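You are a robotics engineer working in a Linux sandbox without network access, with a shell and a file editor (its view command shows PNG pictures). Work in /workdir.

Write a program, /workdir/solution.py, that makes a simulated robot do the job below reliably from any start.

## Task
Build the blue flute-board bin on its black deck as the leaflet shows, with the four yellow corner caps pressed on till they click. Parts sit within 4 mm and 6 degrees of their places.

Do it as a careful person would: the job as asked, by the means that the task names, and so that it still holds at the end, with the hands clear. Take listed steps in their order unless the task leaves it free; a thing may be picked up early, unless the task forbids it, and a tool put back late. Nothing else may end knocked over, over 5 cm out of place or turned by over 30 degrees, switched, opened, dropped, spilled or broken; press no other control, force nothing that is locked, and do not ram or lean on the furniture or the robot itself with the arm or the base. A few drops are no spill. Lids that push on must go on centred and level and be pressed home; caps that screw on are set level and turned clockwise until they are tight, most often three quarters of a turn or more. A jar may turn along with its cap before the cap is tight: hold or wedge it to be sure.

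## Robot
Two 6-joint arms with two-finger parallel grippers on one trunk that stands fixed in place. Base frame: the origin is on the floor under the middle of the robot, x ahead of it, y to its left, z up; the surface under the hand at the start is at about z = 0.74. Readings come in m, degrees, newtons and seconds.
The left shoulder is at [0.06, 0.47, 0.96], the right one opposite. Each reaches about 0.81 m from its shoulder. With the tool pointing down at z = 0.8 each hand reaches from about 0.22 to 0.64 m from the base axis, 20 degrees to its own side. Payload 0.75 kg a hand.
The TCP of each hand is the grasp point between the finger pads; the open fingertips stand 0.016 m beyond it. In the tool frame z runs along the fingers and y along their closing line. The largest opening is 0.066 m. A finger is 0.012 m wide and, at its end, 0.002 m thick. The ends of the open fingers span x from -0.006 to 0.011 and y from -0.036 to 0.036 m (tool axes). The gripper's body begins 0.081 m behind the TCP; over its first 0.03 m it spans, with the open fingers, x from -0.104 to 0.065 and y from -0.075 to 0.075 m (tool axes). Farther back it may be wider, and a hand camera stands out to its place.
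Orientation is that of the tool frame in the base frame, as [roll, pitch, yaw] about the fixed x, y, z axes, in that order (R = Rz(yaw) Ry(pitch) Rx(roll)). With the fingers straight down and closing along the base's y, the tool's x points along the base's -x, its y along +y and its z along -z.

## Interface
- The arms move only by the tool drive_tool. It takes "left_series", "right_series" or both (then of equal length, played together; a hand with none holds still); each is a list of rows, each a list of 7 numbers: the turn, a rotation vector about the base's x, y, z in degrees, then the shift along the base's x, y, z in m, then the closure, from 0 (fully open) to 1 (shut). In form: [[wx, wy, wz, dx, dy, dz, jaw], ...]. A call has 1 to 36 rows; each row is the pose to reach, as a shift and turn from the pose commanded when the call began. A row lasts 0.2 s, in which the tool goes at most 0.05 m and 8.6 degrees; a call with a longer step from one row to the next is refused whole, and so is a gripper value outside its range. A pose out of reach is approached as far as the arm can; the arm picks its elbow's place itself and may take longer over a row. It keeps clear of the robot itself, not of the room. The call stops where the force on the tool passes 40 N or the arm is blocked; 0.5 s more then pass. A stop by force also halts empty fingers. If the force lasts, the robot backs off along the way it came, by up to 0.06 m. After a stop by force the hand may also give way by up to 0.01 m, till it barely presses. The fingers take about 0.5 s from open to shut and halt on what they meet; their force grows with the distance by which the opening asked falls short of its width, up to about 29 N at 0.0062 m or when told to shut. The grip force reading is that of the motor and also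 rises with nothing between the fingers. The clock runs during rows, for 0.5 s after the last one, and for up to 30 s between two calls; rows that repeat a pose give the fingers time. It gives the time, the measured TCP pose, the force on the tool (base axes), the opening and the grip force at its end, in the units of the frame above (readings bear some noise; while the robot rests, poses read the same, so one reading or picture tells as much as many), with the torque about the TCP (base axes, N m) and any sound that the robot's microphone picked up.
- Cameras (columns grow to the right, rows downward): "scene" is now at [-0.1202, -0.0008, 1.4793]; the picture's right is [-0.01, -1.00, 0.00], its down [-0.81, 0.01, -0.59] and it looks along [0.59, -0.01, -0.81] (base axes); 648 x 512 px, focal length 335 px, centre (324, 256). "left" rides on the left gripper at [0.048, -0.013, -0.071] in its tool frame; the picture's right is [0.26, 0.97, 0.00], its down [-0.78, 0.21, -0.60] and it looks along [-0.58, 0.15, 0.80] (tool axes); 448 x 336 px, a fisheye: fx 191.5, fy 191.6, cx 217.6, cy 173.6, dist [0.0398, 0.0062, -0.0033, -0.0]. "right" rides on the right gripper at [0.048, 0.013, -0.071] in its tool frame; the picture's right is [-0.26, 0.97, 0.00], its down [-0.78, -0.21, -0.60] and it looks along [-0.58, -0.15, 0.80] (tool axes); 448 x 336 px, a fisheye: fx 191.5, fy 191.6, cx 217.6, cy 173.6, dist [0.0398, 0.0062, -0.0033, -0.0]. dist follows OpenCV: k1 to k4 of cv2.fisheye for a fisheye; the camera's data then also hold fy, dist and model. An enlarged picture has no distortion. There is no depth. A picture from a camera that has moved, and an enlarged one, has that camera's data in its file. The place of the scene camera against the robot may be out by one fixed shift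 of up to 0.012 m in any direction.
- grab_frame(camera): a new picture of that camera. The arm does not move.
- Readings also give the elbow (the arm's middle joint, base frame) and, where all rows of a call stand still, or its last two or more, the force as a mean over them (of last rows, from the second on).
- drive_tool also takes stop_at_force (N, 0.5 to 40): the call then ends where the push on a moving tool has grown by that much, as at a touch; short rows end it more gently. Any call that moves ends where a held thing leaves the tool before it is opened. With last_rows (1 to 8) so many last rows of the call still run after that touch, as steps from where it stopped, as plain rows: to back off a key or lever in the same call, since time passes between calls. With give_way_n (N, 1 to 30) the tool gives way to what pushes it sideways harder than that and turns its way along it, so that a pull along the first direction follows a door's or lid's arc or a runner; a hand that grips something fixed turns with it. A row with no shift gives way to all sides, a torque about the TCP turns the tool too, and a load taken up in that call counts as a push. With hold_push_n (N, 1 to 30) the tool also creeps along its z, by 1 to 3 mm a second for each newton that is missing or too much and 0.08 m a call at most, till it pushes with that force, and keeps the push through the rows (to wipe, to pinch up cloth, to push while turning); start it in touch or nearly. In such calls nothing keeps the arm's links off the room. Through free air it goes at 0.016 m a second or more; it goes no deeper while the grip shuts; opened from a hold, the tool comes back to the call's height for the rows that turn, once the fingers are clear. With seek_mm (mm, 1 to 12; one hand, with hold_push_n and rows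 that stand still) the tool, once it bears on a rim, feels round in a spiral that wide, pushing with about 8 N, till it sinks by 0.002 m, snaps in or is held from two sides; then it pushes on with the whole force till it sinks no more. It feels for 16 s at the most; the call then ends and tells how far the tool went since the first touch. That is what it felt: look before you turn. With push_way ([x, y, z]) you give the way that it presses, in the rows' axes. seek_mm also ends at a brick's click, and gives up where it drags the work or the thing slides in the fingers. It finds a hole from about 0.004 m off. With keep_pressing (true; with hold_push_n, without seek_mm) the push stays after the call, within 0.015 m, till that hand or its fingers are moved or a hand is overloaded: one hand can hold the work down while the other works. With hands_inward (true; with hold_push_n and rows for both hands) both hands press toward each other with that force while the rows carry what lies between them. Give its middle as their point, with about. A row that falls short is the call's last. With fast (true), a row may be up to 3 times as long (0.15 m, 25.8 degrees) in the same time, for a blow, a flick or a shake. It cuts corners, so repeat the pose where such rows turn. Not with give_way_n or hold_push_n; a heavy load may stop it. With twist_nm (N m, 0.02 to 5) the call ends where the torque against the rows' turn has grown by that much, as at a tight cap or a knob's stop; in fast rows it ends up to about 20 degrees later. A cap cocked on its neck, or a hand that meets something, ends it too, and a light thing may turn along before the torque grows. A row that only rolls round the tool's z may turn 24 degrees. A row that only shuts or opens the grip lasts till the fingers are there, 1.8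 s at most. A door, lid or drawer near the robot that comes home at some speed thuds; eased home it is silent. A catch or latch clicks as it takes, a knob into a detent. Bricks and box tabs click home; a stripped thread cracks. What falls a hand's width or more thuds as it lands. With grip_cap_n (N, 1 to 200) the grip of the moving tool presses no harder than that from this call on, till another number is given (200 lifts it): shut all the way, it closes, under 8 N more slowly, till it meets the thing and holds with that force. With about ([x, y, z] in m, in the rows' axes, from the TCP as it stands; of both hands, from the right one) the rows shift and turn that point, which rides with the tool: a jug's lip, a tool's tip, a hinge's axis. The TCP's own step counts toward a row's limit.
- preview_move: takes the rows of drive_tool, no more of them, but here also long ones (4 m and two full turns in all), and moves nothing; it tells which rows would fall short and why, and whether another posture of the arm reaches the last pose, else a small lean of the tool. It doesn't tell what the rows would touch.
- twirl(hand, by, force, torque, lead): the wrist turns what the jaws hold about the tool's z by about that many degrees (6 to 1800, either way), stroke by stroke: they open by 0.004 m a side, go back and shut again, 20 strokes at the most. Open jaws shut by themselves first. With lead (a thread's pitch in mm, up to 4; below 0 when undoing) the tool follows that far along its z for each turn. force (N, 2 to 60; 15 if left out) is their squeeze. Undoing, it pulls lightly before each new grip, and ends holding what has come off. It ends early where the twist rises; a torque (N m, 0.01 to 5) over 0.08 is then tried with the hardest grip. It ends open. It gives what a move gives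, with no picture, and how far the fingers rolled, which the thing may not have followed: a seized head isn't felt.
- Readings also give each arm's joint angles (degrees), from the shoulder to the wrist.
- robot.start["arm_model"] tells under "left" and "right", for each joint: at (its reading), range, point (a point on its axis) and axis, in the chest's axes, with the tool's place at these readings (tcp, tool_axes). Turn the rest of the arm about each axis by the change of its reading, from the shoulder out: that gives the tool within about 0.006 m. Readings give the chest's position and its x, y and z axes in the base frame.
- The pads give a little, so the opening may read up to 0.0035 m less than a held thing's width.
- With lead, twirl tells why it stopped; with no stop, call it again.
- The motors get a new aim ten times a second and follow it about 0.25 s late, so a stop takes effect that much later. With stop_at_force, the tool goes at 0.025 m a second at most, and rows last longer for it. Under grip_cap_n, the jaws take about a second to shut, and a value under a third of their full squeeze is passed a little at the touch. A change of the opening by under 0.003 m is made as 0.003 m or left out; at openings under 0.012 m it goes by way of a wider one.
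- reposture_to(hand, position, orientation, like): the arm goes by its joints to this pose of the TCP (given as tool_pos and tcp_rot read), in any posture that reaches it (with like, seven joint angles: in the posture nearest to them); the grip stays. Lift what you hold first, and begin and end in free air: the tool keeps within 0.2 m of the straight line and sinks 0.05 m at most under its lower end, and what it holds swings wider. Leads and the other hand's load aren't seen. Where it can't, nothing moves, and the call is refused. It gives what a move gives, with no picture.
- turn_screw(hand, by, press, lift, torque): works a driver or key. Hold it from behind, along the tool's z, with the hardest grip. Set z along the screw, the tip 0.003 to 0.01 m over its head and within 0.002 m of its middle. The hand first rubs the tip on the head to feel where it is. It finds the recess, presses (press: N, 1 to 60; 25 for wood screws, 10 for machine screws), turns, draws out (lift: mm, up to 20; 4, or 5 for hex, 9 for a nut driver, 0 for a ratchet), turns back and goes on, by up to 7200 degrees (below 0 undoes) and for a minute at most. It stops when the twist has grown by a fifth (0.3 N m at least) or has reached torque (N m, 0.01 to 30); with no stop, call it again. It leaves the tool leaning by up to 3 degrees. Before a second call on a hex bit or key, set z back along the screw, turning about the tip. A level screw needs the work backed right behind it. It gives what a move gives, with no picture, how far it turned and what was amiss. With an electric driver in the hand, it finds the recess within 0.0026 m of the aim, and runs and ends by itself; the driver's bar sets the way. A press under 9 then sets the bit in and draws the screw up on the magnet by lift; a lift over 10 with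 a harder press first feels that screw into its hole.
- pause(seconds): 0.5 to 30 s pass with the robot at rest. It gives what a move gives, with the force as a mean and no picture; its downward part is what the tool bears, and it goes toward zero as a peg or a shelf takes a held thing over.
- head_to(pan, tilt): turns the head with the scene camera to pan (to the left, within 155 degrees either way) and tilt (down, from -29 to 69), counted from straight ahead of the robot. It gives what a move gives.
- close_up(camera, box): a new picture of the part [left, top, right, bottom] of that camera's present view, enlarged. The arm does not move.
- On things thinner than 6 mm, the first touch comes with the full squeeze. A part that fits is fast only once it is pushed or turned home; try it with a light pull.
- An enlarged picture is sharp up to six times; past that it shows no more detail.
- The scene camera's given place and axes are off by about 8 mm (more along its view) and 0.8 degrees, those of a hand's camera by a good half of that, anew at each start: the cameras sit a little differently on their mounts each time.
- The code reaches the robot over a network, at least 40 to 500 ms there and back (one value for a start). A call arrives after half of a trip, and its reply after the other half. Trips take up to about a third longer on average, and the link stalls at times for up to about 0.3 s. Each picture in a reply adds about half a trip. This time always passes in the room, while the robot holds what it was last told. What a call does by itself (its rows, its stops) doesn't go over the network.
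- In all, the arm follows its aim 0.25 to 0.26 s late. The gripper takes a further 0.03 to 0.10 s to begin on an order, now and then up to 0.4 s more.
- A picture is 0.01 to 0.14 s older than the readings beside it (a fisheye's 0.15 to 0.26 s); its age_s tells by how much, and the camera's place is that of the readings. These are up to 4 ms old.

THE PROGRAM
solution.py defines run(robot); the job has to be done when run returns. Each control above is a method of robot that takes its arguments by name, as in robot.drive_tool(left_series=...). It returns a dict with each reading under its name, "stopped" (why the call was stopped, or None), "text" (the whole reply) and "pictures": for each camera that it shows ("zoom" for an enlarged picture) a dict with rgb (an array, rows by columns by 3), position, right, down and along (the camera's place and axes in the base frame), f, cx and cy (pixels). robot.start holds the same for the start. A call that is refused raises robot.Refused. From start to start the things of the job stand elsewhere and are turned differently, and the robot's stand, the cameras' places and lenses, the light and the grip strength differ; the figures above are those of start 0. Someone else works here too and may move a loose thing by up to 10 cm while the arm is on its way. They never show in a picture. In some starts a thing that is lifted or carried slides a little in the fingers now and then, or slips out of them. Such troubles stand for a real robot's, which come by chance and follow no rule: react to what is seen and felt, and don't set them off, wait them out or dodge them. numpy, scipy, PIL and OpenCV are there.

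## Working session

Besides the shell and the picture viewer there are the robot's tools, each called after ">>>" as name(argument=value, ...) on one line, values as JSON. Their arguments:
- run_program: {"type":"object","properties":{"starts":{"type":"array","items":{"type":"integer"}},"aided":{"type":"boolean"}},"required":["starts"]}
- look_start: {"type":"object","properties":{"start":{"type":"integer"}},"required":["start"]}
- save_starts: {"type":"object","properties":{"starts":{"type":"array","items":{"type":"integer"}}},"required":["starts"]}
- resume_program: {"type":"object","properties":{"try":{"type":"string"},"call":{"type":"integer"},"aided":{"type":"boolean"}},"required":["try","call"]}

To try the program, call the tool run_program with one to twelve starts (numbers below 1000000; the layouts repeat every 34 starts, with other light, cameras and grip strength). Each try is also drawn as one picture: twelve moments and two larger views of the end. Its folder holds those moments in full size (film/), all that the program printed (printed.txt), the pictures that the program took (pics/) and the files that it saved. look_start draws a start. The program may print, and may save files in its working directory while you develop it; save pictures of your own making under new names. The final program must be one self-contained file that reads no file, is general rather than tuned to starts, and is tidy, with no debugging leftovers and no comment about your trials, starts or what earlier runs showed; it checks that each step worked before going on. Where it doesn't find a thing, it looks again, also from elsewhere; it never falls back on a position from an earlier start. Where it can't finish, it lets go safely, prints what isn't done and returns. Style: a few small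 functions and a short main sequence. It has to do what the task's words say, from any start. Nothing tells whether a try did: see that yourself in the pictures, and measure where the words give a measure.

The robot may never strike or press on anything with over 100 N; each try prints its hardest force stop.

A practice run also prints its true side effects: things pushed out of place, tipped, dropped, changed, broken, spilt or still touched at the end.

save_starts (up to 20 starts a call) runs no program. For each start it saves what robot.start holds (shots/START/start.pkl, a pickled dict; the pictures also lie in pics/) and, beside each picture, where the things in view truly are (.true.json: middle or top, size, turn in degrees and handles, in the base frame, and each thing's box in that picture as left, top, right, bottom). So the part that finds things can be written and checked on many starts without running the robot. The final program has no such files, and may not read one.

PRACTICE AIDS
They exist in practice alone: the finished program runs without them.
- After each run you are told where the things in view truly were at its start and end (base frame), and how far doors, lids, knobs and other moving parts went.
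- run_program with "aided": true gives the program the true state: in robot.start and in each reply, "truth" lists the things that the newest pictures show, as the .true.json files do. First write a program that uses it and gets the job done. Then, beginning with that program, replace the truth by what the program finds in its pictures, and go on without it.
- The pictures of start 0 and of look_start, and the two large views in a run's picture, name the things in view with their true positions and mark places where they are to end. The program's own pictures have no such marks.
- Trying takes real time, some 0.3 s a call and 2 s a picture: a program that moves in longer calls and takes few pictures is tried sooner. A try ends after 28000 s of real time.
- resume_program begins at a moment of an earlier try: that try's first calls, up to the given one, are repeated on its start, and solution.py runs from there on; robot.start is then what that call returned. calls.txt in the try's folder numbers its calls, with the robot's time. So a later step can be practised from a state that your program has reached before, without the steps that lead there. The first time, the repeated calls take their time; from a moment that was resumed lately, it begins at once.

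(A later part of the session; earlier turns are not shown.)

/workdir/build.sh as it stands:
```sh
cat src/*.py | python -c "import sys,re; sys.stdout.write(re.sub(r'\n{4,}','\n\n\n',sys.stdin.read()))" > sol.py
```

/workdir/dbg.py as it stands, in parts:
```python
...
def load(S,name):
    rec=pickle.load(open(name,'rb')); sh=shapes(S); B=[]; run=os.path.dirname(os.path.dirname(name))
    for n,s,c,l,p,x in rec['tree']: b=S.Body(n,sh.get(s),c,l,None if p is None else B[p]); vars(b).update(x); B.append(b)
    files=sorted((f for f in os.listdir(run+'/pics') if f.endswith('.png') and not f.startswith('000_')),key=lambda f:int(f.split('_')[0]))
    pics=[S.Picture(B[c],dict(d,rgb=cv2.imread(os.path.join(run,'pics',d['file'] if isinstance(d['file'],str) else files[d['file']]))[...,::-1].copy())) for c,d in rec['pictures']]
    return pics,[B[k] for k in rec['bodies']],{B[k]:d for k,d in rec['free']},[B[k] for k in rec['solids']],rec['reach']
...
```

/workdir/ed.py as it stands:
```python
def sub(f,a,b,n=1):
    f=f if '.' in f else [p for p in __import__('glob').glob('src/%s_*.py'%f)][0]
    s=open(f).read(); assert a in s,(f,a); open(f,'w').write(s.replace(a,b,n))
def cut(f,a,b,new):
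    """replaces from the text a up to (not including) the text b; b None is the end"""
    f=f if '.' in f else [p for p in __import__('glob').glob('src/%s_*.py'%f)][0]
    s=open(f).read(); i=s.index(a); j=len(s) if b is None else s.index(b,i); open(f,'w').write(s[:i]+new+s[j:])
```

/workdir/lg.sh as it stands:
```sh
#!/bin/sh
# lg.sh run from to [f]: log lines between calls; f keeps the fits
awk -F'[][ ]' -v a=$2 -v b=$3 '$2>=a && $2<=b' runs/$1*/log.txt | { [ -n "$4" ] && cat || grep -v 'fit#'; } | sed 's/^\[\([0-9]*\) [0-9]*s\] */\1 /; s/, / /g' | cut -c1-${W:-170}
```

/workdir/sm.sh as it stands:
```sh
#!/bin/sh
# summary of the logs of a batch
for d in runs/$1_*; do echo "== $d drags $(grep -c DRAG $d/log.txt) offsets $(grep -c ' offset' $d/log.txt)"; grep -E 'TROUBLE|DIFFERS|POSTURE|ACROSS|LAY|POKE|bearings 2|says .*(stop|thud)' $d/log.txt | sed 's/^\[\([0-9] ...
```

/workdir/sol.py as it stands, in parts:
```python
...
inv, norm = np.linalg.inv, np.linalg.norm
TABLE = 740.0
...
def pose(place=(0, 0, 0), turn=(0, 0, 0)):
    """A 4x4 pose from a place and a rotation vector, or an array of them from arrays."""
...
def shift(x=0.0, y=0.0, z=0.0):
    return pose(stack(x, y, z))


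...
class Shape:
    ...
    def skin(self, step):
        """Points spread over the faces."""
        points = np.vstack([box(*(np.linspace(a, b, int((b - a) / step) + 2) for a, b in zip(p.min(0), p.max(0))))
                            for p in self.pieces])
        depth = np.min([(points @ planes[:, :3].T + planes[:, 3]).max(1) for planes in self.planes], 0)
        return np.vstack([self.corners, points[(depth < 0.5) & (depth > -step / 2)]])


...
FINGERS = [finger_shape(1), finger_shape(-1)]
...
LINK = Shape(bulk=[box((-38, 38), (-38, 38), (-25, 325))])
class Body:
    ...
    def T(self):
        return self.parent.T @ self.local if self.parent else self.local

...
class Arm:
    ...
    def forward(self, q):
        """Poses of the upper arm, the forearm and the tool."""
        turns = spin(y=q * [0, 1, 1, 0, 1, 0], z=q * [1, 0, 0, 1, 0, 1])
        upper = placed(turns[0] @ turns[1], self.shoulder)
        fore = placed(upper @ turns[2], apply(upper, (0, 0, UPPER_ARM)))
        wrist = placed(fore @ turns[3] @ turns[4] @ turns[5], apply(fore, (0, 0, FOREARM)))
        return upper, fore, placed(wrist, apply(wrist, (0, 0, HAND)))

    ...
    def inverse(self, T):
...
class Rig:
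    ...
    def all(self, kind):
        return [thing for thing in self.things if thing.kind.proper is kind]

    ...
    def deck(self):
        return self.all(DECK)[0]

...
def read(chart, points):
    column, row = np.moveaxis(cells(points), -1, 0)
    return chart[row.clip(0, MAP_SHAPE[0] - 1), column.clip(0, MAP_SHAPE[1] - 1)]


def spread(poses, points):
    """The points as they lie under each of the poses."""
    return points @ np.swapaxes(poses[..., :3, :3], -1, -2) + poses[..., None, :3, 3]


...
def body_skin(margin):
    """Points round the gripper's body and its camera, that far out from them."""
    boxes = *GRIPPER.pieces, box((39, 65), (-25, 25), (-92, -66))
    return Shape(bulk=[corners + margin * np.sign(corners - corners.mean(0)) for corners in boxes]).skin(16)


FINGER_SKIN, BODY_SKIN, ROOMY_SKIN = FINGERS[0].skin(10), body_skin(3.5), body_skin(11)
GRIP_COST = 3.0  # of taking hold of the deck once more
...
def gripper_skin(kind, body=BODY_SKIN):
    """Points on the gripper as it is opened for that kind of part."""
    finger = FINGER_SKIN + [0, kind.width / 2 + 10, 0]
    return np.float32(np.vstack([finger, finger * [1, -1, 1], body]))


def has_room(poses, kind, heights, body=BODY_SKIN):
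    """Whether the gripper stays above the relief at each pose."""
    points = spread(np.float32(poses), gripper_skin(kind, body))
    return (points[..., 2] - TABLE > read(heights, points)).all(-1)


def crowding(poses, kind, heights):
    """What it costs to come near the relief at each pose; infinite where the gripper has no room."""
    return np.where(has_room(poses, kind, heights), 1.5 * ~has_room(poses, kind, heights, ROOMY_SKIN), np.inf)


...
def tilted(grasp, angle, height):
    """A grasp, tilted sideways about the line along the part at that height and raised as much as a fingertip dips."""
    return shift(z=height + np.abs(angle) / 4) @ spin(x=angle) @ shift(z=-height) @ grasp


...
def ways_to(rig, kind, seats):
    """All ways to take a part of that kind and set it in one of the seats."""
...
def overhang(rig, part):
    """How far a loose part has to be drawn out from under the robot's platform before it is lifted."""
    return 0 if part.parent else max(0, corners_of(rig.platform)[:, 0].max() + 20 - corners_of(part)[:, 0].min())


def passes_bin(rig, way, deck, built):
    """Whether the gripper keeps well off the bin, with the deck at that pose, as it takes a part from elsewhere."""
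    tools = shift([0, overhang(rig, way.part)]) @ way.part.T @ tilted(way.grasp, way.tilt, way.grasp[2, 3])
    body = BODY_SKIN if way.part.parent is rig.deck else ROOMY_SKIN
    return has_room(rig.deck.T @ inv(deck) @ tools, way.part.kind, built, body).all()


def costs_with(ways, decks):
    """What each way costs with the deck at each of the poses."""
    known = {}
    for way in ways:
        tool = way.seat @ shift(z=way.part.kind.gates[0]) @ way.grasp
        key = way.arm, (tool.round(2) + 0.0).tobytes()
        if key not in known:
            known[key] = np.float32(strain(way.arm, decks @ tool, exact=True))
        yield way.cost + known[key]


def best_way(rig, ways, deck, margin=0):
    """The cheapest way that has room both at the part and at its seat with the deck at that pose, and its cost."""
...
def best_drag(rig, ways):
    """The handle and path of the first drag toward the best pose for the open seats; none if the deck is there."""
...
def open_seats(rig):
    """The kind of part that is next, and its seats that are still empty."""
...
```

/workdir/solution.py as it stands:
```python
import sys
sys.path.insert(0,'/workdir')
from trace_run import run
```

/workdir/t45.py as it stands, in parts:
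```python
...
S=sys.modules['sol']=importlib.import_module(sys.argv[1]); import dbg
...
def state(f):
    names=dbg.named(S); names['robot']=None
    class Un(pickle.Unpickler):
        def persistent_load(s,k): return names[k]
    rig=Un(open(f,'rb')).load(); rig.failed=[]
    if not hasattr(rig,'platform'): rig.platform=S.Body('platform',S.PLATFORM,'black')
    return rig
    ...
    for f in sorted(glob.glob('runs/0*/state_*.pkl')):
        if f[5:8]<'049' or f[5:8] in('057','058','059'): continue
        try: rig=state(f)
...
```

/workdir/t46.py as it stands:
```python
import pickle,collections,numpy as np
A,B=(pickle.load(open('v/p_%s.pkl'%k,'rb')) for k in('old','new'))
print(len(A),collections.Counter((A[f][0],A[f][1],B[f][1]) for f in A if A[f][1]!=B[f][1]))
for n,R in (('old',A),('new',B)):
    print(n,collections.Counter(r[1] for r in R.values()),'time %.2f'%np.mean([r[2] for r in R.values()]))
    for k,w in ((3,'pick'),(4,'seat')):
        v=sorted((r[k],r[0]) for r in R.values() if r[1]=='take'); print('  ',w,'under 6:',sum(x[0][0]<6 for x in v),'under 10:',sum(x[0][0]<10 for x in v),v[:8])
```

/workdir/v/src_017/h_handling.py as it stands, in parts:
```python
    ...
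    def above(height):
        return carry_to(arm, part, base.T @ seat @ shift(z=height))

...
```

>>> run_program(starts=[33,67,13,11,14,80], aided=true)

```text
start 33: the program ran to its end; ended at 1247 s after 1116 calls; force stops 0; side effects: none; picture: runs/063_start33/film.png
truly, at the start (base frame, m): bin deck middle [0.407, 0.227, 0.754], turned 162.0 degrees; grooved corner post middle [0.571, -0.07, 0.806], turned -84.0 degrees; grooved corner post middle [0.577, -0.124, 0.806], turned 6.0 degrees; grooved corner post middle [0.583, -0.179, 0.806], turned -84.0 degrees; grooved corner post middle [0.589, -0.234, 0.806], turned 6.0 degrees; long bin wall middle [0.487, 0.506, 0.791], turned -66.0 degrees; edge channel middle [0.309, -0.006, 0.748], turned -115.0 degrees; long bin wall middle [0.533, 0.526, 0.791], turned -66.0 degrees; edge channel middle [0.515, 0.033, 0.748], turned -149.0 degrees; short bin wall middle [0.35, 0.445, 0.793], turned -66.0 degrees; short bin wall middle [0.396, 0.465, 0.793], turned -66.0 degrees; short bin wall middle [0.441, 0.486, 0.793], turned -66.0 degrees; corner cap middle [0.592, 0.238, 0.748], turned 161.0 degrees; corner cap middle [0.378, -0.125, 0.748], turned 14.0 degrees; corner cap middle [0.273, -0.152, 0.748], turned 138.0 degrees; corner cap middle [0.356, -0.196, 0.748], turned 143.0 degrees
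truly, at the end (base frame, m): bin deck middle [0.418, 0.128, 0.754], turned 15.0 degrees; grooved corner post middle [0.497, 0.221, 0.807], turned -165.0 degrees; grooved corner post middle [0.303, 0.169, 0.806], turned -75.0 degrees; grooved corner post middle [0.533, 0.086, 0.806], turned 105.0 degrees; grooved corner post middle [0.34, 0.034, 0.806], turned 15.0 degrees; long bin wall middle [0.4, 0.195, 0.811], turned 15.0 degrees; edge channel middle [0.402, 0.195, 0.85], turned 15.0 degrees; long bin wall middle [0.436, 0.06, 0.811], turned 15.0 degrees; edge channel middle [0.435, 0.06, 0.85], turned -165.0 degrees; short bin wall middle [0.418, 0.128, 0.791], turned -75.0 degrees; short bin wall middle [0.321, 0.102, 0.813], turned -75.0 degrees; short bin wall middle [0.515, 0.153, 0.813], turned -75.0 degrees; corner cap middle [0.303, 0.169, 0.866], turned 70.0 degrees; corner cap middle [0.498, 0.222, 0.866], turned 21.0 degrees; corner cap middle [0.533, 0.086, 0.866], turned -92.0 degrees; corner cap middle [0.34, 0.034, 0.866], turned 81.0 degrees
The bin is built.

start 67: the program ran to its end; ended at 1570 s after 1122 calls; force stops 0; side effects: none; picture: runs/063_start67/film.png
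truly, at the start (base frame, m): bin deck middle [0.407, 0.227, 0.754], turned 162.0 degrees; grooved corner post middle [0.571, -0.07, 0.806], turned -84.0 degrees; grooved corner post middle [0.577, -0.125, 0.806], turned 6.0 degrees; grooved corner post middle [0.583, -0.179, 0.806], turned -84.0 degrees; grooved corner post middle [0.589, -0.234, 0.806], turned 6.0 degrees; long bin wall middle [0.487, 0.506, 0.791], turned -66.0 degrees; edge channel middle [0.309, -0.006, 0.748], turned -115.0 degrees; long bin wall middle [0.533, 0.526, 0.791], turned -66.0 degrees; edge channel middle [0.515, 0.033, 0.748], turned -149.0 degrees; short bin wall middle [0.35, 0.445, 0.793], turned -66.0 degrees; short bin wall middle [0.396, 0.465, 0.793], turned -66.0 degrees; short bin wall middle [0.441, 0.485, 0.793], turned -66.0 degrees; corner cap middle [0.592, 0.238, 0.748], turned 161.0 degrees; corner cap middle [0.378, -0.125, 0.748], turned 14.0 degrees; corner cap middle [0.273, -0.152, 0.748], turned 138.0 degrees; corner cap middle [0.356, -0.196, 0.748], turned 143.0 degrees
truly, at the end (base frame, m): bin deck middle [0.421, 0.047, 0.754], turned 34.0 degrees; grooved corner post middle [0.465, 0.161, 0.806], turned -146.0 degrees; grooved corner post middle [0.378, -0.067, 0.806], turned 34.0 degrees; grooved corner post middle [0.299, 0.049, 0.806], turned -56.0 degrees; grooved corner post middle [0.544, 0.045, 0.806], turned 124.0 degrees; long bin wall middle [0.382, 0.105, 0.811], turned 34.0 degrees; edge channel middle [0.46, -0.011, 0.85], turned 34.0 degrees; long bin wall middle [0.461, -0.011, 0.811], turned 34.0 degrees; edge channel middle [0.382, 0.104, 0.85], turned -146.0 degrees; short bin wall middle [0.421, 0.047, 0.791], turned -56.0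 degrees; short bin wall middle [0.339, -0.01, 0.813], turned -56.0 degrees; short bin wall middle [0.505, 0.102, 0.813], turned -55.0 degrees; corner cap middle [0.378, -0.067, 0.866], turned -121.0 degrees; corner cap middle [0.544, 0.045, 0.866], turned 15.0 degrees; corner cap middle [0.465, 0.161, 0.866], turned -147.0 degrees; corner cap middle [0.299, 0.049, 0.866], turned -151.0 degrees
The bin is built.

start 13: the program ran to its end; ended at 1365 s after 1153 calls; force stops 0; side effects: none; picture: runs/063_start13/film.png
truly, at the start (base frame, m): bin deck middle [0.336, 0.119, 0.754], turned -176.0 degrees; grooved corner post middle [0.569, 0.025, 0.806], turned -81.0 degrees; grooved corner post middle [0.578, -0.029, 0.806], turned 9.0 degrees; grooved corner post middle [0.587, -0.083, 0.806], turned -81.0 degrees; grooved corner post middle [0.596, -0.138, 0.806], turned 9.0 degrees; long bin wall middle [0.496, 0.415, 0.791], turned -81.0 degrees; edge channel middle [0.298, -0.013, 0.748], turned 179.0 degrees; long bin wall middle [0.546, 0.423, 0.791], turned -81.0 degrees; edge channel middle [0.444, -0.244, 0.748], turned -150.0 degrees; short bin wall middle [0.348, 0.391, 0.793], turned -81.0 degrees; short bin wall middle [0.398, 0.399, 0.793], turned -81.0 degrees; short bin wall middle [0.447, 0.407, 0.793], turned -81.0 degrees; corner cap middle [0.325, -0.179, 0.748], turned 148.0 degrees; corner cap middle [0.579, 0.108, 0.748], turned 114.0 degrees; corner cap middle [0.66, -0.235, 0.748], turned -162.0 degrees; corner cap middle [0.423, -0.082, 0.748], turned -167.0 degrees
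truly, at the end (base frame, m): bin deck middle [0.364, 0.075, 0.754], turned -170.0 degrees; grooved corner post middle [0.253, 0.126, 0.806], turned -80.0 degrees; grooved corner post middle [0.475, 0.023, 0.806], turned 100.0 degrees; grooved corner post middle [0.45, 0.161, 0.806], turned -170.0 degrees; grooved corner post middle [0.278, -0.012, 0.806], turned 10.0 degrees; long bin wall middle [0.376, 0.006, 0.811], turned -170.0 degrees; edge channel middle [0.352, 0.144, 0.85], turned 10.0 degrees; long bin wall middle [0.352, 0.144, 0.811], turned -170.0 degrees; edge channel middle [0.375, 0.006, 0.85], turned -170.0 degrees; short bin wall middle [0.364, 0.075, 0.791], turned 100.0 degrees; short bin wall middle [0.265, 0.057, 0.813], turned 100.0 degrees; short bin wall middle [0.463, 0.092, 0.813], turned 100.0 degrees; corner cap middle [0.278, -0.012, 0.866], turned 175.0 degrees; corner cap middle [0.45, 0.161, 0.866], turned 164.0 degrees; corner cap middle [0.253, 0.126, 0.866], turned -80.0 degrees; corner cap middle [0.475, 0.023, 0.866], turned 144.0 degrees
Trouble: the cap is not where it was
The bin is built.

start 11: the program ran to its end; ended at 1902 s after 1163 calls; force stops 0; side effects: none; picture: runs/063_start11/film.png
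truly, at the start (base frame, m): bin deck middle [0.354, 0.073, 0.754], turned 22.0 degrees; grooved corner post middle [0.506, -0.119, 0.806], turned -71.0 degrees; grooved corner post middle [0.524, -0.171, 0.806], turned 19.0 degrees; grooved corner post middle [0.542, -0.223, 0.806], turned -71.0 degrees; grooved corner post middle [0.56, -0.275, 0.806], turned 19.0 degrees; long bin wall middle [0.498, 0.334, 0.791], turned -93.0 degrees; edge channel middle [0.271, -0.225, 0.748], turned 57.0 degrees; long bin wall middle [0.548, 0.332, 0.791], turned -93.0 degrees; edge channel middle [0.307, -0.392, 0.748], turned 42.0 degrees; short bin wall middle [0.348, 0.342, 0.793], turned -93.0 degrees; short bin wall middle [0.398, 0.34, 0.793], turned -93.0 degrees; short bin wall middle [0.448, 0.337, 0.793], turned -93.0 degrees; corner cap middle [0.526, -0.005, 0.748], turned 107.0 degrees; corner cap middle [0.361, -0.197, 0.748], turned 162.0 degrees; corner cap middle [0.394, -0.116, 0.748], turned -162.0 degrees; corner cap middle [0.586, -0.404, 0.748], turned -27.0 degrees
truly, at the end (base frame, m): bin deck middle [0.338, -0.155, 0.754], turned -91.0 degrees; grooved corner post middle [0.406, -0.256, 0.806], turned 89.0 degrees; grooved corner post middle [0.266, -0.254, 0.806], turned -1.0 degrees; grooved corner post middle [0.409, -0.056, 0.806], turned 179.0 degrees; grooved corner post middle [0.269, -0.055, 0.806], turned -91.0 degrees; long bin wall middle [0.267, -0.155, 0.811], turned 89.0 degrees; edge channel middle [0.408, -0.157, 0.85], turned 89.0 degrees; long bin wall middle [0.408, -0.156, 0.811], turned 89.0 degrees; edge channel middle [0.267, -0.155, 0.85], turned 89.0 degrees; short bin wall middle [0.336, -0.156, 0.791], turned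 -1.0 degrees; short bin wall middle [0.338, -0.055, 0.813], turned -1.0 degrees; short bin wall middle [0.336, -0.255, 0.813], turned -1.0 degrees; corner cap middle [0.409, -0.056, 0.866], turned 144.0 degrees; corner cap middle [0.406, -0.256, 0.866], turned -99.0 degrees; corner cap middle [0.269, -0.055, 0.866], turned -165.0 degrees; corner cap middle [0.266, -0.254, 0.866], turned -77.0 degrees
Trouble: the channel has slid
The bin is built.

start 14: the program ran to its end; ended at 1374 s after 1120 calls; force stops 0; side effects: none; picture: runs/063_start14/film.png
truly, at the start (base frame, m): bin deck middle [0.483, 0.083, 0.754], turned -41.0 degrees; grooved corner post middle [0.574, -0.176, 0.806], turned -89.0 degrees; grooved corner post middle [0.575, -0.231, 0.806], turned 1.0 degrees; grooved corner post middle [0.576, -0.286, 0.806], turned -89.0 degrees; grooved corner post middle [0.577, -0.341, 0.806], turned 1.0 degrees; long bin wall middle [0.506, 0.364, 0.791], turned -96.0 degrees; edge channel middle [0.367, -0.225, 0.748], turned 101.0 degrees; long bin wall middle [0.556, 0.359, 0.791], turned -96.0 degrees; edge channel middle [0.293, -0.131, 0.748], turned -96.0 degrees; short bin wall middle [0.357, 0.381, 0.793], turned -96.0 degrees; short bin wall middle [0.407, 0.375, 0.793], turned -96.0 degrees; short bin wall middle [0.456, 0.37, 0.793], turned -96.0 degrees; corner cap middle [0.288, 0.055, 0.748], turned -177.0 degrees; corner cap middle [0.473, -0.125, 0.748], turned 28.0 degrees; corner cap middle [0.541, -0.108, 0.748], turned -52.0 degrees; corner cap middle [0.624, -0.417, 0.748], turned 44.0 degrees
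truly, at the end (base frame, m): bin deck middle [0.489, 0.055, 0.754], turned -74.0 degrees; grooved corner post middle [0.394, 0.132, 0.806], turned -74.0 degrees; grooved corner post middle [0.449, -0.06, 0.806], turned 16.0 degrees; grooved corner post middle [0.528, 0.171, 0.806], turned -164.0 degrees; grooved corner post middle [0.584, -0.022, 0.806], turned 106.0 degrees; long bin wall middle [0.421, 0.036, 0.811], turned 106.0 degrees; edge channel middle [0.422, 0.035, 0.85], turned 106.0 degrees; long bin wall middle [0.556, 0.074, 0.811], turned 106.0 degrees; edge channel middle [0.556, 0.074, 0.85], turned 106.0 degrees; short bin wall middle [0.487, 0.055, 0.791], turned 16.0 degrees; short bin wall middle [0.461, 0.151, 0.813], turned 16.0 degrees; short bin wall middle [0.515, -0.041, 0.813], turned -164.0 degrees; corner cap middle [0.528, 0.171, 0.866], turned -26.0 degrees; corner cap middle [0.394, 0.132, 0.866], turned 27.0 degrees; corner cap middle [0.584, -0.022, 0.866], turned -104.0 degrees; corner cap middle [0.449, -0.06, 0.866], turned 77.0 degrees
The bin is built.

start 80: the program ran to its end; ended at 1685 s after 1212 calls; force stops 0; side effects: none; picture: runs/063_start80/film.png
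truly, at the start (base frame, m): bin deck middle [0.554, 0.081, 0.754], turned 177.0 degrees; grooved corner post middle [0.642, -0.092, 0.806], turned -74.0 degrees; grooved corner post middle [0.657, -0.145, 0.806], turned 16.0 degrees; grooved corner post middle [0.672, -0.198, 0.806], turned -74.0 degrees; grooved corner post middle [0.687, -0.25, 0.806], turned 16.0 degrees; long bin wall middle [0.496, 0.319, 0.791], turned -93.0 degrees; edge channel middle [0.412, -0.233, 0.748], turned -101.0 degrees; long bin wall middle [0.546, 0.317, 0.791], turned -93.0 degrees; edge channel middle [0.394, -0.091, 0.748], turned 6.0 degrees; short bin wall middle [0.346, 0.326, 0.793], turned -93.0 degrees; short bin wall middle [0.396, 0.324, 0.793], turned -93.0 degrees; short bin wall middle [0.446, 0.322, 0.793], turned -93.0 degrees; corner cap middle [0.327, -0.037, 0.748], turned -105.0 degrees; corner cap middle [0.39, 0.115, 0.748], turned -139.0 degrees; corner cap middle [0.397, 0.045, 0.748], turned -25.0 degrees; corner cap middle [0.515, -0.344, 0.748], turned 91.0 degrees
truly, at the end (base frame, m): bin deck middle [0.424, -0.18, 0.754], turned -92.0 degrees; grooved corner post middle [0.351, -0.277, 0.806], turned -2.0 degrees; grooved corner post middle [0.498, -0.082, 0.806], turned 178.0 degrees; grooved corner post middle [0.491, -0.282, 0.806], turned 88.0 degrees; grooved corner post middle [0.358, -0.078, 0.806], turned -92.0 degrees; long bin wall middle [0.354, -0.177, 0.811], turned 88.0 degrees; edge channel middle [0.495, -0.183, 0.85], turned -92.0 degrees; long bin wall middle [0.494, -0.183, 0.811], turned 88.0 degrees; edge channel middle [0.354, -0.178, 0.85], turned 88.0 degrees; short bin wall middle [0.424, -0.18, 0.791], turned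 -2.0 degrees; short bin wall middle [0.428, -0.08, 0.813], turned -2.0 degrees; short bin wall middle [0.42, -0.279, 0.813], turned -2.0 degrees; corner cap middle [0.491, -0.282, 0.866], turned 10.0 degrees; corner cap middle [0.358, -0.078, 0.866], turned -88.0 degrees; corner cap middle [0.498, -0.082, 0.866], turned -42.0 degrees; corner cap middle [0.351, -0.277, 0.866], turned 73.0 degrees
Trouble: the channel is not where it was
The bin is built.
```

```bash
cd /workdir; N=14 ./sm.sh 063; python an11.py 063 | sed 's/np.float64//g'
```

```text
== runs/063_start11 drags 6 offsets 78
742 TROUBLE the channel has slid
751 POSTURE channel (376,-362,44) 12 True shown
== runs/063_start13 drags 3 offsets 82
14 DIFFERS ['channel(298,-13,179) e[6.0 1.0 0.0] a-0 tilt0']
932 TROUBLE the cap is not where it was
941 POSTURE cap (655,75,7) 30 True shown
== runs/063_start14 drags 5 offsets 79
== runs/063_start33 drags 5 offsets 79
372 bearings 2 0.77 1013
== runs/063_start67 drags 5 offsets 78
== runs/063_start80 drags 7 offsets 82
866 TROUBLE the channel is not where it was
875 POSTURE channel (363,-283,78) 12 True shown
6 runs
('FINGER', 'long wall', 'long wall', False) 6 [(8.0), (12.2), (12.4), (12.7), (13.6), (14.3)] ('063_start80', '222.pkl')
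('FINGER', 'long wall@deck', 'channel', True) 6 [(8.9), (14.5), (14.8), (16.9), (17.4), (18.0)] ('063_start80', '405.pkl')
('FINGER', 'post', 'post', False) 6 [(6.4), (6.4), (6.7), (6.9), (6.9), (7.3)] ('063_start11', '015.pkl')
('FINGER', 'stand', 'cap', False) 3 [(3.3), (15.3), (15.4)] ('063_start13', '548.pkl')
('GRIPPER', 'post@deck', 'cap', False) 4 [(8.5), (16.8), (17.0), (21.2)] ('063_start14', '493.pkl')
('GRIPPER', 'post@deck', 'deck', False) 1 [(6.8)] ('063_start80', '059.pkl')
('LINK', 'short wall@deck', 'cap', False) 1 [(3.8)] ('063_start13', '548.pkl')
```

```bash
cd /workdir; cp sol.py solution.py; cat ov.py; python - <<'E'
import dbg,sol as S,numpy as np,cv2
P,B,F,So,R=dbg.load(S,'runs/063_start13/ov/548.pkl')
print([p.info['file'] for p in P]); 
for b in So:
    if b.name in('link','left hand','right hand','deck','cap'): print(b.name,b.T[:3,3].round(),b.T[:3,2].round(2))
E
ls runs/063_start13/film; ./lg.sh 063_start13 930 1010 | grep -E 'TAKE|DRAG|INSERT|says'; sed -n '960,975p' runs/063_start13/calls.txt
```

```text
"""ov.py run fit-numbers...: refit and draw"""
import sys,glob,numpy as np,cv2,time,sol as S,dbg
run=glob.glob('runs/'+sys.argv[1]+'*')[0]; rows=[]; scale=1.2
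for n in sys.argv[2:]:
    if n.startswith('x'): scale=float(n[1:]); continue
    pics,bodies,free,solids,reach=dbg.load(S,'%s/ov/%03d.pkl'%(run,int(n.rstrip('p')))); before={b:b.local for b in free}
    if not n.endswith('p'):
        t=time.time(); r=S.fit(pics,bodies,free,solids,reach); print(n,'%.2fs'%(time.time()-t),[(b.name,round(float(S.share(r,b)),2)) for b in r],[(b.name,dbg.delta(S,before[b],b.local).round(1).tolist()) for b in free])
    rows.append(dbg.row([dbg.overlay(S,p,bodies,solids,scale) for p in pics]))
W=max(r.shape[1] for r in rows); cv2.imwrite('v/m.png',np.vstack([np.pad(r,((0,0),(0,W-r.shape[1]),(0,0))) for r in rows])[...,::-1])
00_0s.png
01_47s.png
02_96s.png
03_139s.png
04_221s.png
05_309s.png
06_477s.png
07_655s.png
08_810s.png
09_950s.png
10_1173s.png
11_1365s.png
941 TAKE right cap (676,-231,-11) lean 30 head 19 tilt 0 cost 1.4
965 INSERT cap (-100,70,60) joints [68 53 54 18 49 -46]
996 says ['heard: snap']
1007 TAKE right cap (437,-80,-1) lean 30 head 89 tilt 0 cost 1.5
960 1144.8 s drive_tool
961 1146.7 s drive_tool
962 1148.7 s drive_tool
963 1148.9 s grab_frame
964 1149.2 s close_up
965 1149.4 s close_up
966 1151.2 s drive_tool
967 1154.5 s drive_tool
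968 1155.6 s drive_tool
969 1155.8 s grab_frame
970 1157.0 s grab_frame
971 1157.2 s close_up
972 1157.5 s close_up
973 1159.5 s drive_tool
974 1162.0 s drive_tool
975 1162.1 s grab_frameTraceback (most recent call last):
  File "<stdin>", line 3, in <module>
AttributeError: 'Picture' object has no attribute 'info'
```

```bash
cd /workdir; grep -n 'fit#54[6-9]' runs/063_start13/log.txt | cut -c1-120; python - <<'E'
import dbg,sol as S,numpy as np,cv2
P,B,F,So,R=dbg.load(S,'runs/063_start13/ov/548.pkl')
for b in So:
    if b.name in('link','left hand','right hand','deck','cap'): print(b.name,b.T[:3,3].round(),b.T[:3,2].round(2))
E
python ov.py 063_start13 x0.9 548p
```

```text
505:[1084 1595s] fit#546 0.6s ca=0.91 wa=0.90 st=0.89 po=0.71 po=0.54 ca=0.82 | hand[0.5 -1.2 -2.5 0.6 0.9 0.5]
506:[1091 1600s] fit#547 0.3s ca=0.89 wa=0.89 st=0.94 po=0.70 po=0.55 ca=0.82 | hand[-0.6 -2.9 -1.1 0.0 1.1 0.3] cap[0.2
507:[1098 1604s] fit#548 0.2s ca=0.82 wa=0.89 st=0.92 po=0.68 po=0.62 ca=0.82 | hand[1.2 -0.8 0.3 -0.3 -0.2 -0.1]
508:[1107 1611s] fit#549 0.1s ca=0.85 | 
deck [376.  76. 740.] [-0.  0.  1.]
cap [487.  26. 858.] [-0.  0.  1.]
cap [265. 127. 858.] [-0.  0.  1.]
cap [291. -11. 858.] [-0.  0.  1.]
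cap [655.  76. 740.] [0. 0. 1.]
link [ 60. 470. 960.] [ 0.77 -0.58  0.25]
link [ 296.  292. 1038.] [ 0.7  -0.53 -0.48]
left hand [650.  78. 761.] [ 0.68 -0.29 -0.67]
link [  60. -470.  960.] [-0.28 -0.15  0.95]
link [ -26. -515. 1250.] [0.85 0.45 0.27]
right hand [ 249. -401. 1132.] [ 0.    0.01 -1.  ]
```

View /workdir/v/m.png

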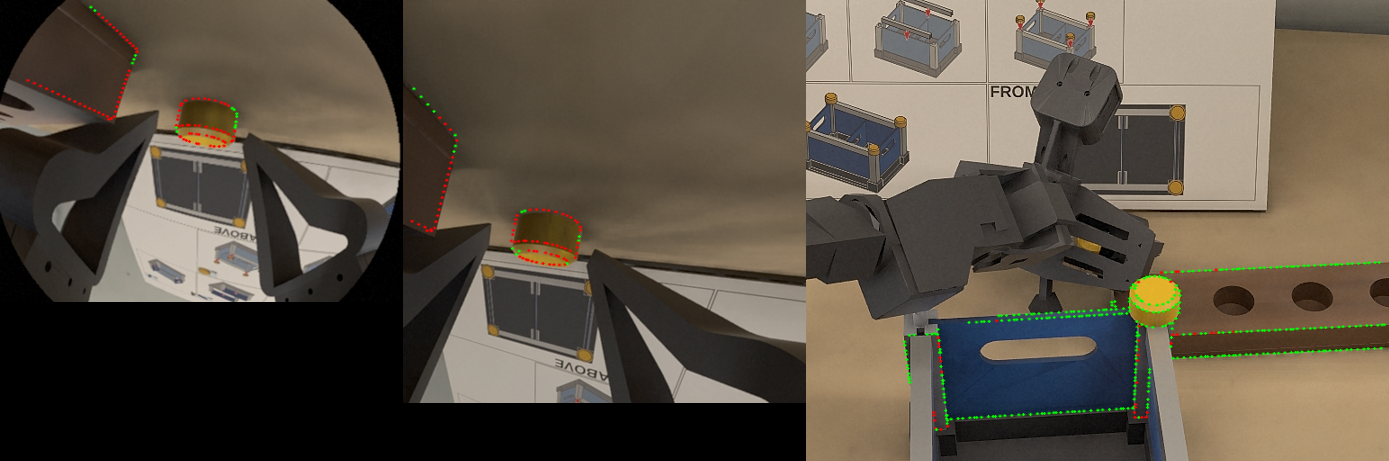

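```bash
cd /workdir; python - <<'E'
from ed import *
cut('g','def has_room','def crowding','''def above(poses, skin, heights):
    """Whether the points of a skin stay above the relief at each pose."""
    points = spread(np.float32(poses), skin)
    return (points[..., 2] - TABLE > read(heights, points)).all(-1)


def has_room(poses, kind, heights, body=BODY_SKIN):
    return above(poses, gripper_skin(kind, body), heights)


''')
sub('g',"FINGER_SKIN, BODY_SKIN, ROOMY_SKIN = FINGERS[0].skin(10), body_skin(3.5), body_skin(11)","FINGER_SKIN, FOREARM_SKIN, BODY_SKIN, ROOMY_SKIN = FINGERS[0].skin(10), LINK.skin(16), body_skin(3.5), body_skin(11)")
cut('g','def passes_bin','def costs_with','''def passes_bin(rig, way, deck, built):
    """Whether gripper and forearm keep well off the bin, with the deck at that pose, as they take the part."""
    arm, part, back = way.arm, way.part, rig.deck.T @ inv(deck)
    tool, body = part.T @ tilted(way.grasp, way.tilt, way.grasp[2, 3]), BODY_SKIN if part.parent else ROOMY_SKIN
    return (has_room(back @ shift([0, overhang(rig, part)]) @ tool, part.kind, built, body).all()
            and above(back @ shift(z=-8) @ arm.forward(arm.inverse(tool))[1], FOREARM_SKIN, built))


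''')
sub('g',"BODY_SKIN if part.parent else ROOMY_SKIN\n","ROOMY_SKIN if part.parent is not rig.deck else BODY_SKIN\n")
sub('g','''    tool, body = part.T @ tilted(way.grasp, way.tilt, way.grasp[2, 3]), ROOMY_SKIN if part.parent is not rig.deck else BODY_SKIN
''','''    tool = part.T @ tilted(way.grasp, way.tilt, way.grasp[2, 3])
    body = BODY_SKIN if part.parent is rig.deck else ROOMY_SKIN
''')
E
sh build.sh; awk 'length>120' sol.py; cp v/p_new.pkl v/p_old.pkl; sed -i "s/f\[5:8\] in('057','058','059')/f[5:8] in('057','058','059','063')/" t45.py; python t45.py sol v/p_new.pkl; python t46.py; cat > t50.py <<'E'
from t45 import *
F=sorted(glob.glob('runs/063_start13/state_*.pkl'),key=lambda f:int(f.split('_')[-1][:-4]))
for f in F[-3:-1]:
    rig=state(f); kind,seats=S.open_seats(rig); ways=S.ways_to(rig,kind,seats); w,c=S.best_way(rig,ways,rig.deck.T)
    print(f,w and (w.arm.side,w.part.T[:2,3],c),min(w.cost for w in ways)); h,p=S.best_drag(rig,ways); print(h and (h.part.name,p[0][:2,3],p[-1][:2,3]))
E
python t50.py
```

```text
597 Counter()
old Counter({'take': 353, 'drag': 168, 'must': 73, 'none': 3}) time 0.21
   pick under 6: 0 under 10: 1 [((7.3, 'platform'), 'cap'), ((10.9, 'platform'), 'cap'), ((11.8, 'platform'), 'channel'), ((11.9, 'platform'), 'channel'), ((12.1, 'platform'), 'channel'), ((12.1, 'post'), 'cap'), ((12.7, 'platform'), 'cap'), ((13.2, 'channel'), 'cap')]
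   seat under 6: 0 under 10: 0 [((12.7, 'platform'), 'post'), ((17.3, 'post'), 'long wall'), ((17.3, 'post'), 'long wall'), ((17.4, 'post'), 'long wall'), ((17.5, 'post'), 'long wall'), ((25.1, 'post'), 'post'), ((99.0, 'cap'), 'cap'), ((99.0, 'cap'), 'cap')]
new Counter({'take': 353, 'drag': 168, 'must': 73, 'none': 3}) time 0.19
   pick under 6: 0 under 10: 1 [((7.3, 'platform'), 'cap'), ((10.9, 'platform'), 'cap'), ((11.8, 'platform'), 'channel'), ((11.9, 'platform'), 'channel'), ((12.1, 'platform'), 'channel'), ((12.1, 'post'), 'cap'), ((12.7, 'platform'), 'cap'), ((13.2, 'channel'), 'cap')]
   seat under 6: 0 under 10: 0 [((12.7, 'platform'), 'post'), ((17.3, 'post'), 'long wall'), ((17.3, 'post'), 'long wall'), ((17.4, 'post'), 'long wall'), ((17.5, 'post'), 'long wall'), ((25.1, 'post'), 'post'), ((99.0, 'cap'), 'cap'), ((99.0, 'cap'), 'cap')]Traceback (most recent call last):
  File "/workdir/t50.py", line 1, in <module>
    from t45 import *
  File "/workdir/t45.py", line 5, in <module>
    S=sys.modules['sol']=importlib.import_module(sys.argv[1]); import dbg
                                                 ~~~~~~~~^^^
IndexError: list index out of range
```

```bash
cd /workdir; python t50.py sol; sed -n '/^def passes_bin/,/^def costs_with/p' sol.py
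```

```text
runs/063_start13/state_1004.pkl ('right', array([436.82, -79.89]), np.float64(1.5737906366564203)) 0.0
None
runs/063_start13/state_1074.pkl ('left', array([655.12,  75.18]), np.float64(4.464371439378593)) 3.4699277936954758
None
def passes_bin(rig, way, deck, built):
    """Whether gripper and forearm keep well off the bin, with the deck at that pose, as they take the part."""
    arm, part, back = way.arm, way.part, rig.deck.T @ inv(deck)
    tool = part.T @ tilted(way.grasp, way.tilt, way.grasp[2, 3])
    body = BODY_SKIN if part.parent is rig.deck else ROOMY_SKIN
    return (has_room(back @ shift([0, overhang(rig, part)]) @ tool, part.kind, built, body).all()
            and above(back @ shift(z=-8) @ arm.forward(arm.inverse(tool))[1], FOREARM_SKIN, built))


def costs_with(ways, decks):
```

```bash
cd /workdir; cp sol.py solution.py; cp sol.py v/sol_064.py; rm -rf v/src_064; cp -r src v/src_064; python -c "import solution; print('ok')"
```

```text
ok
```

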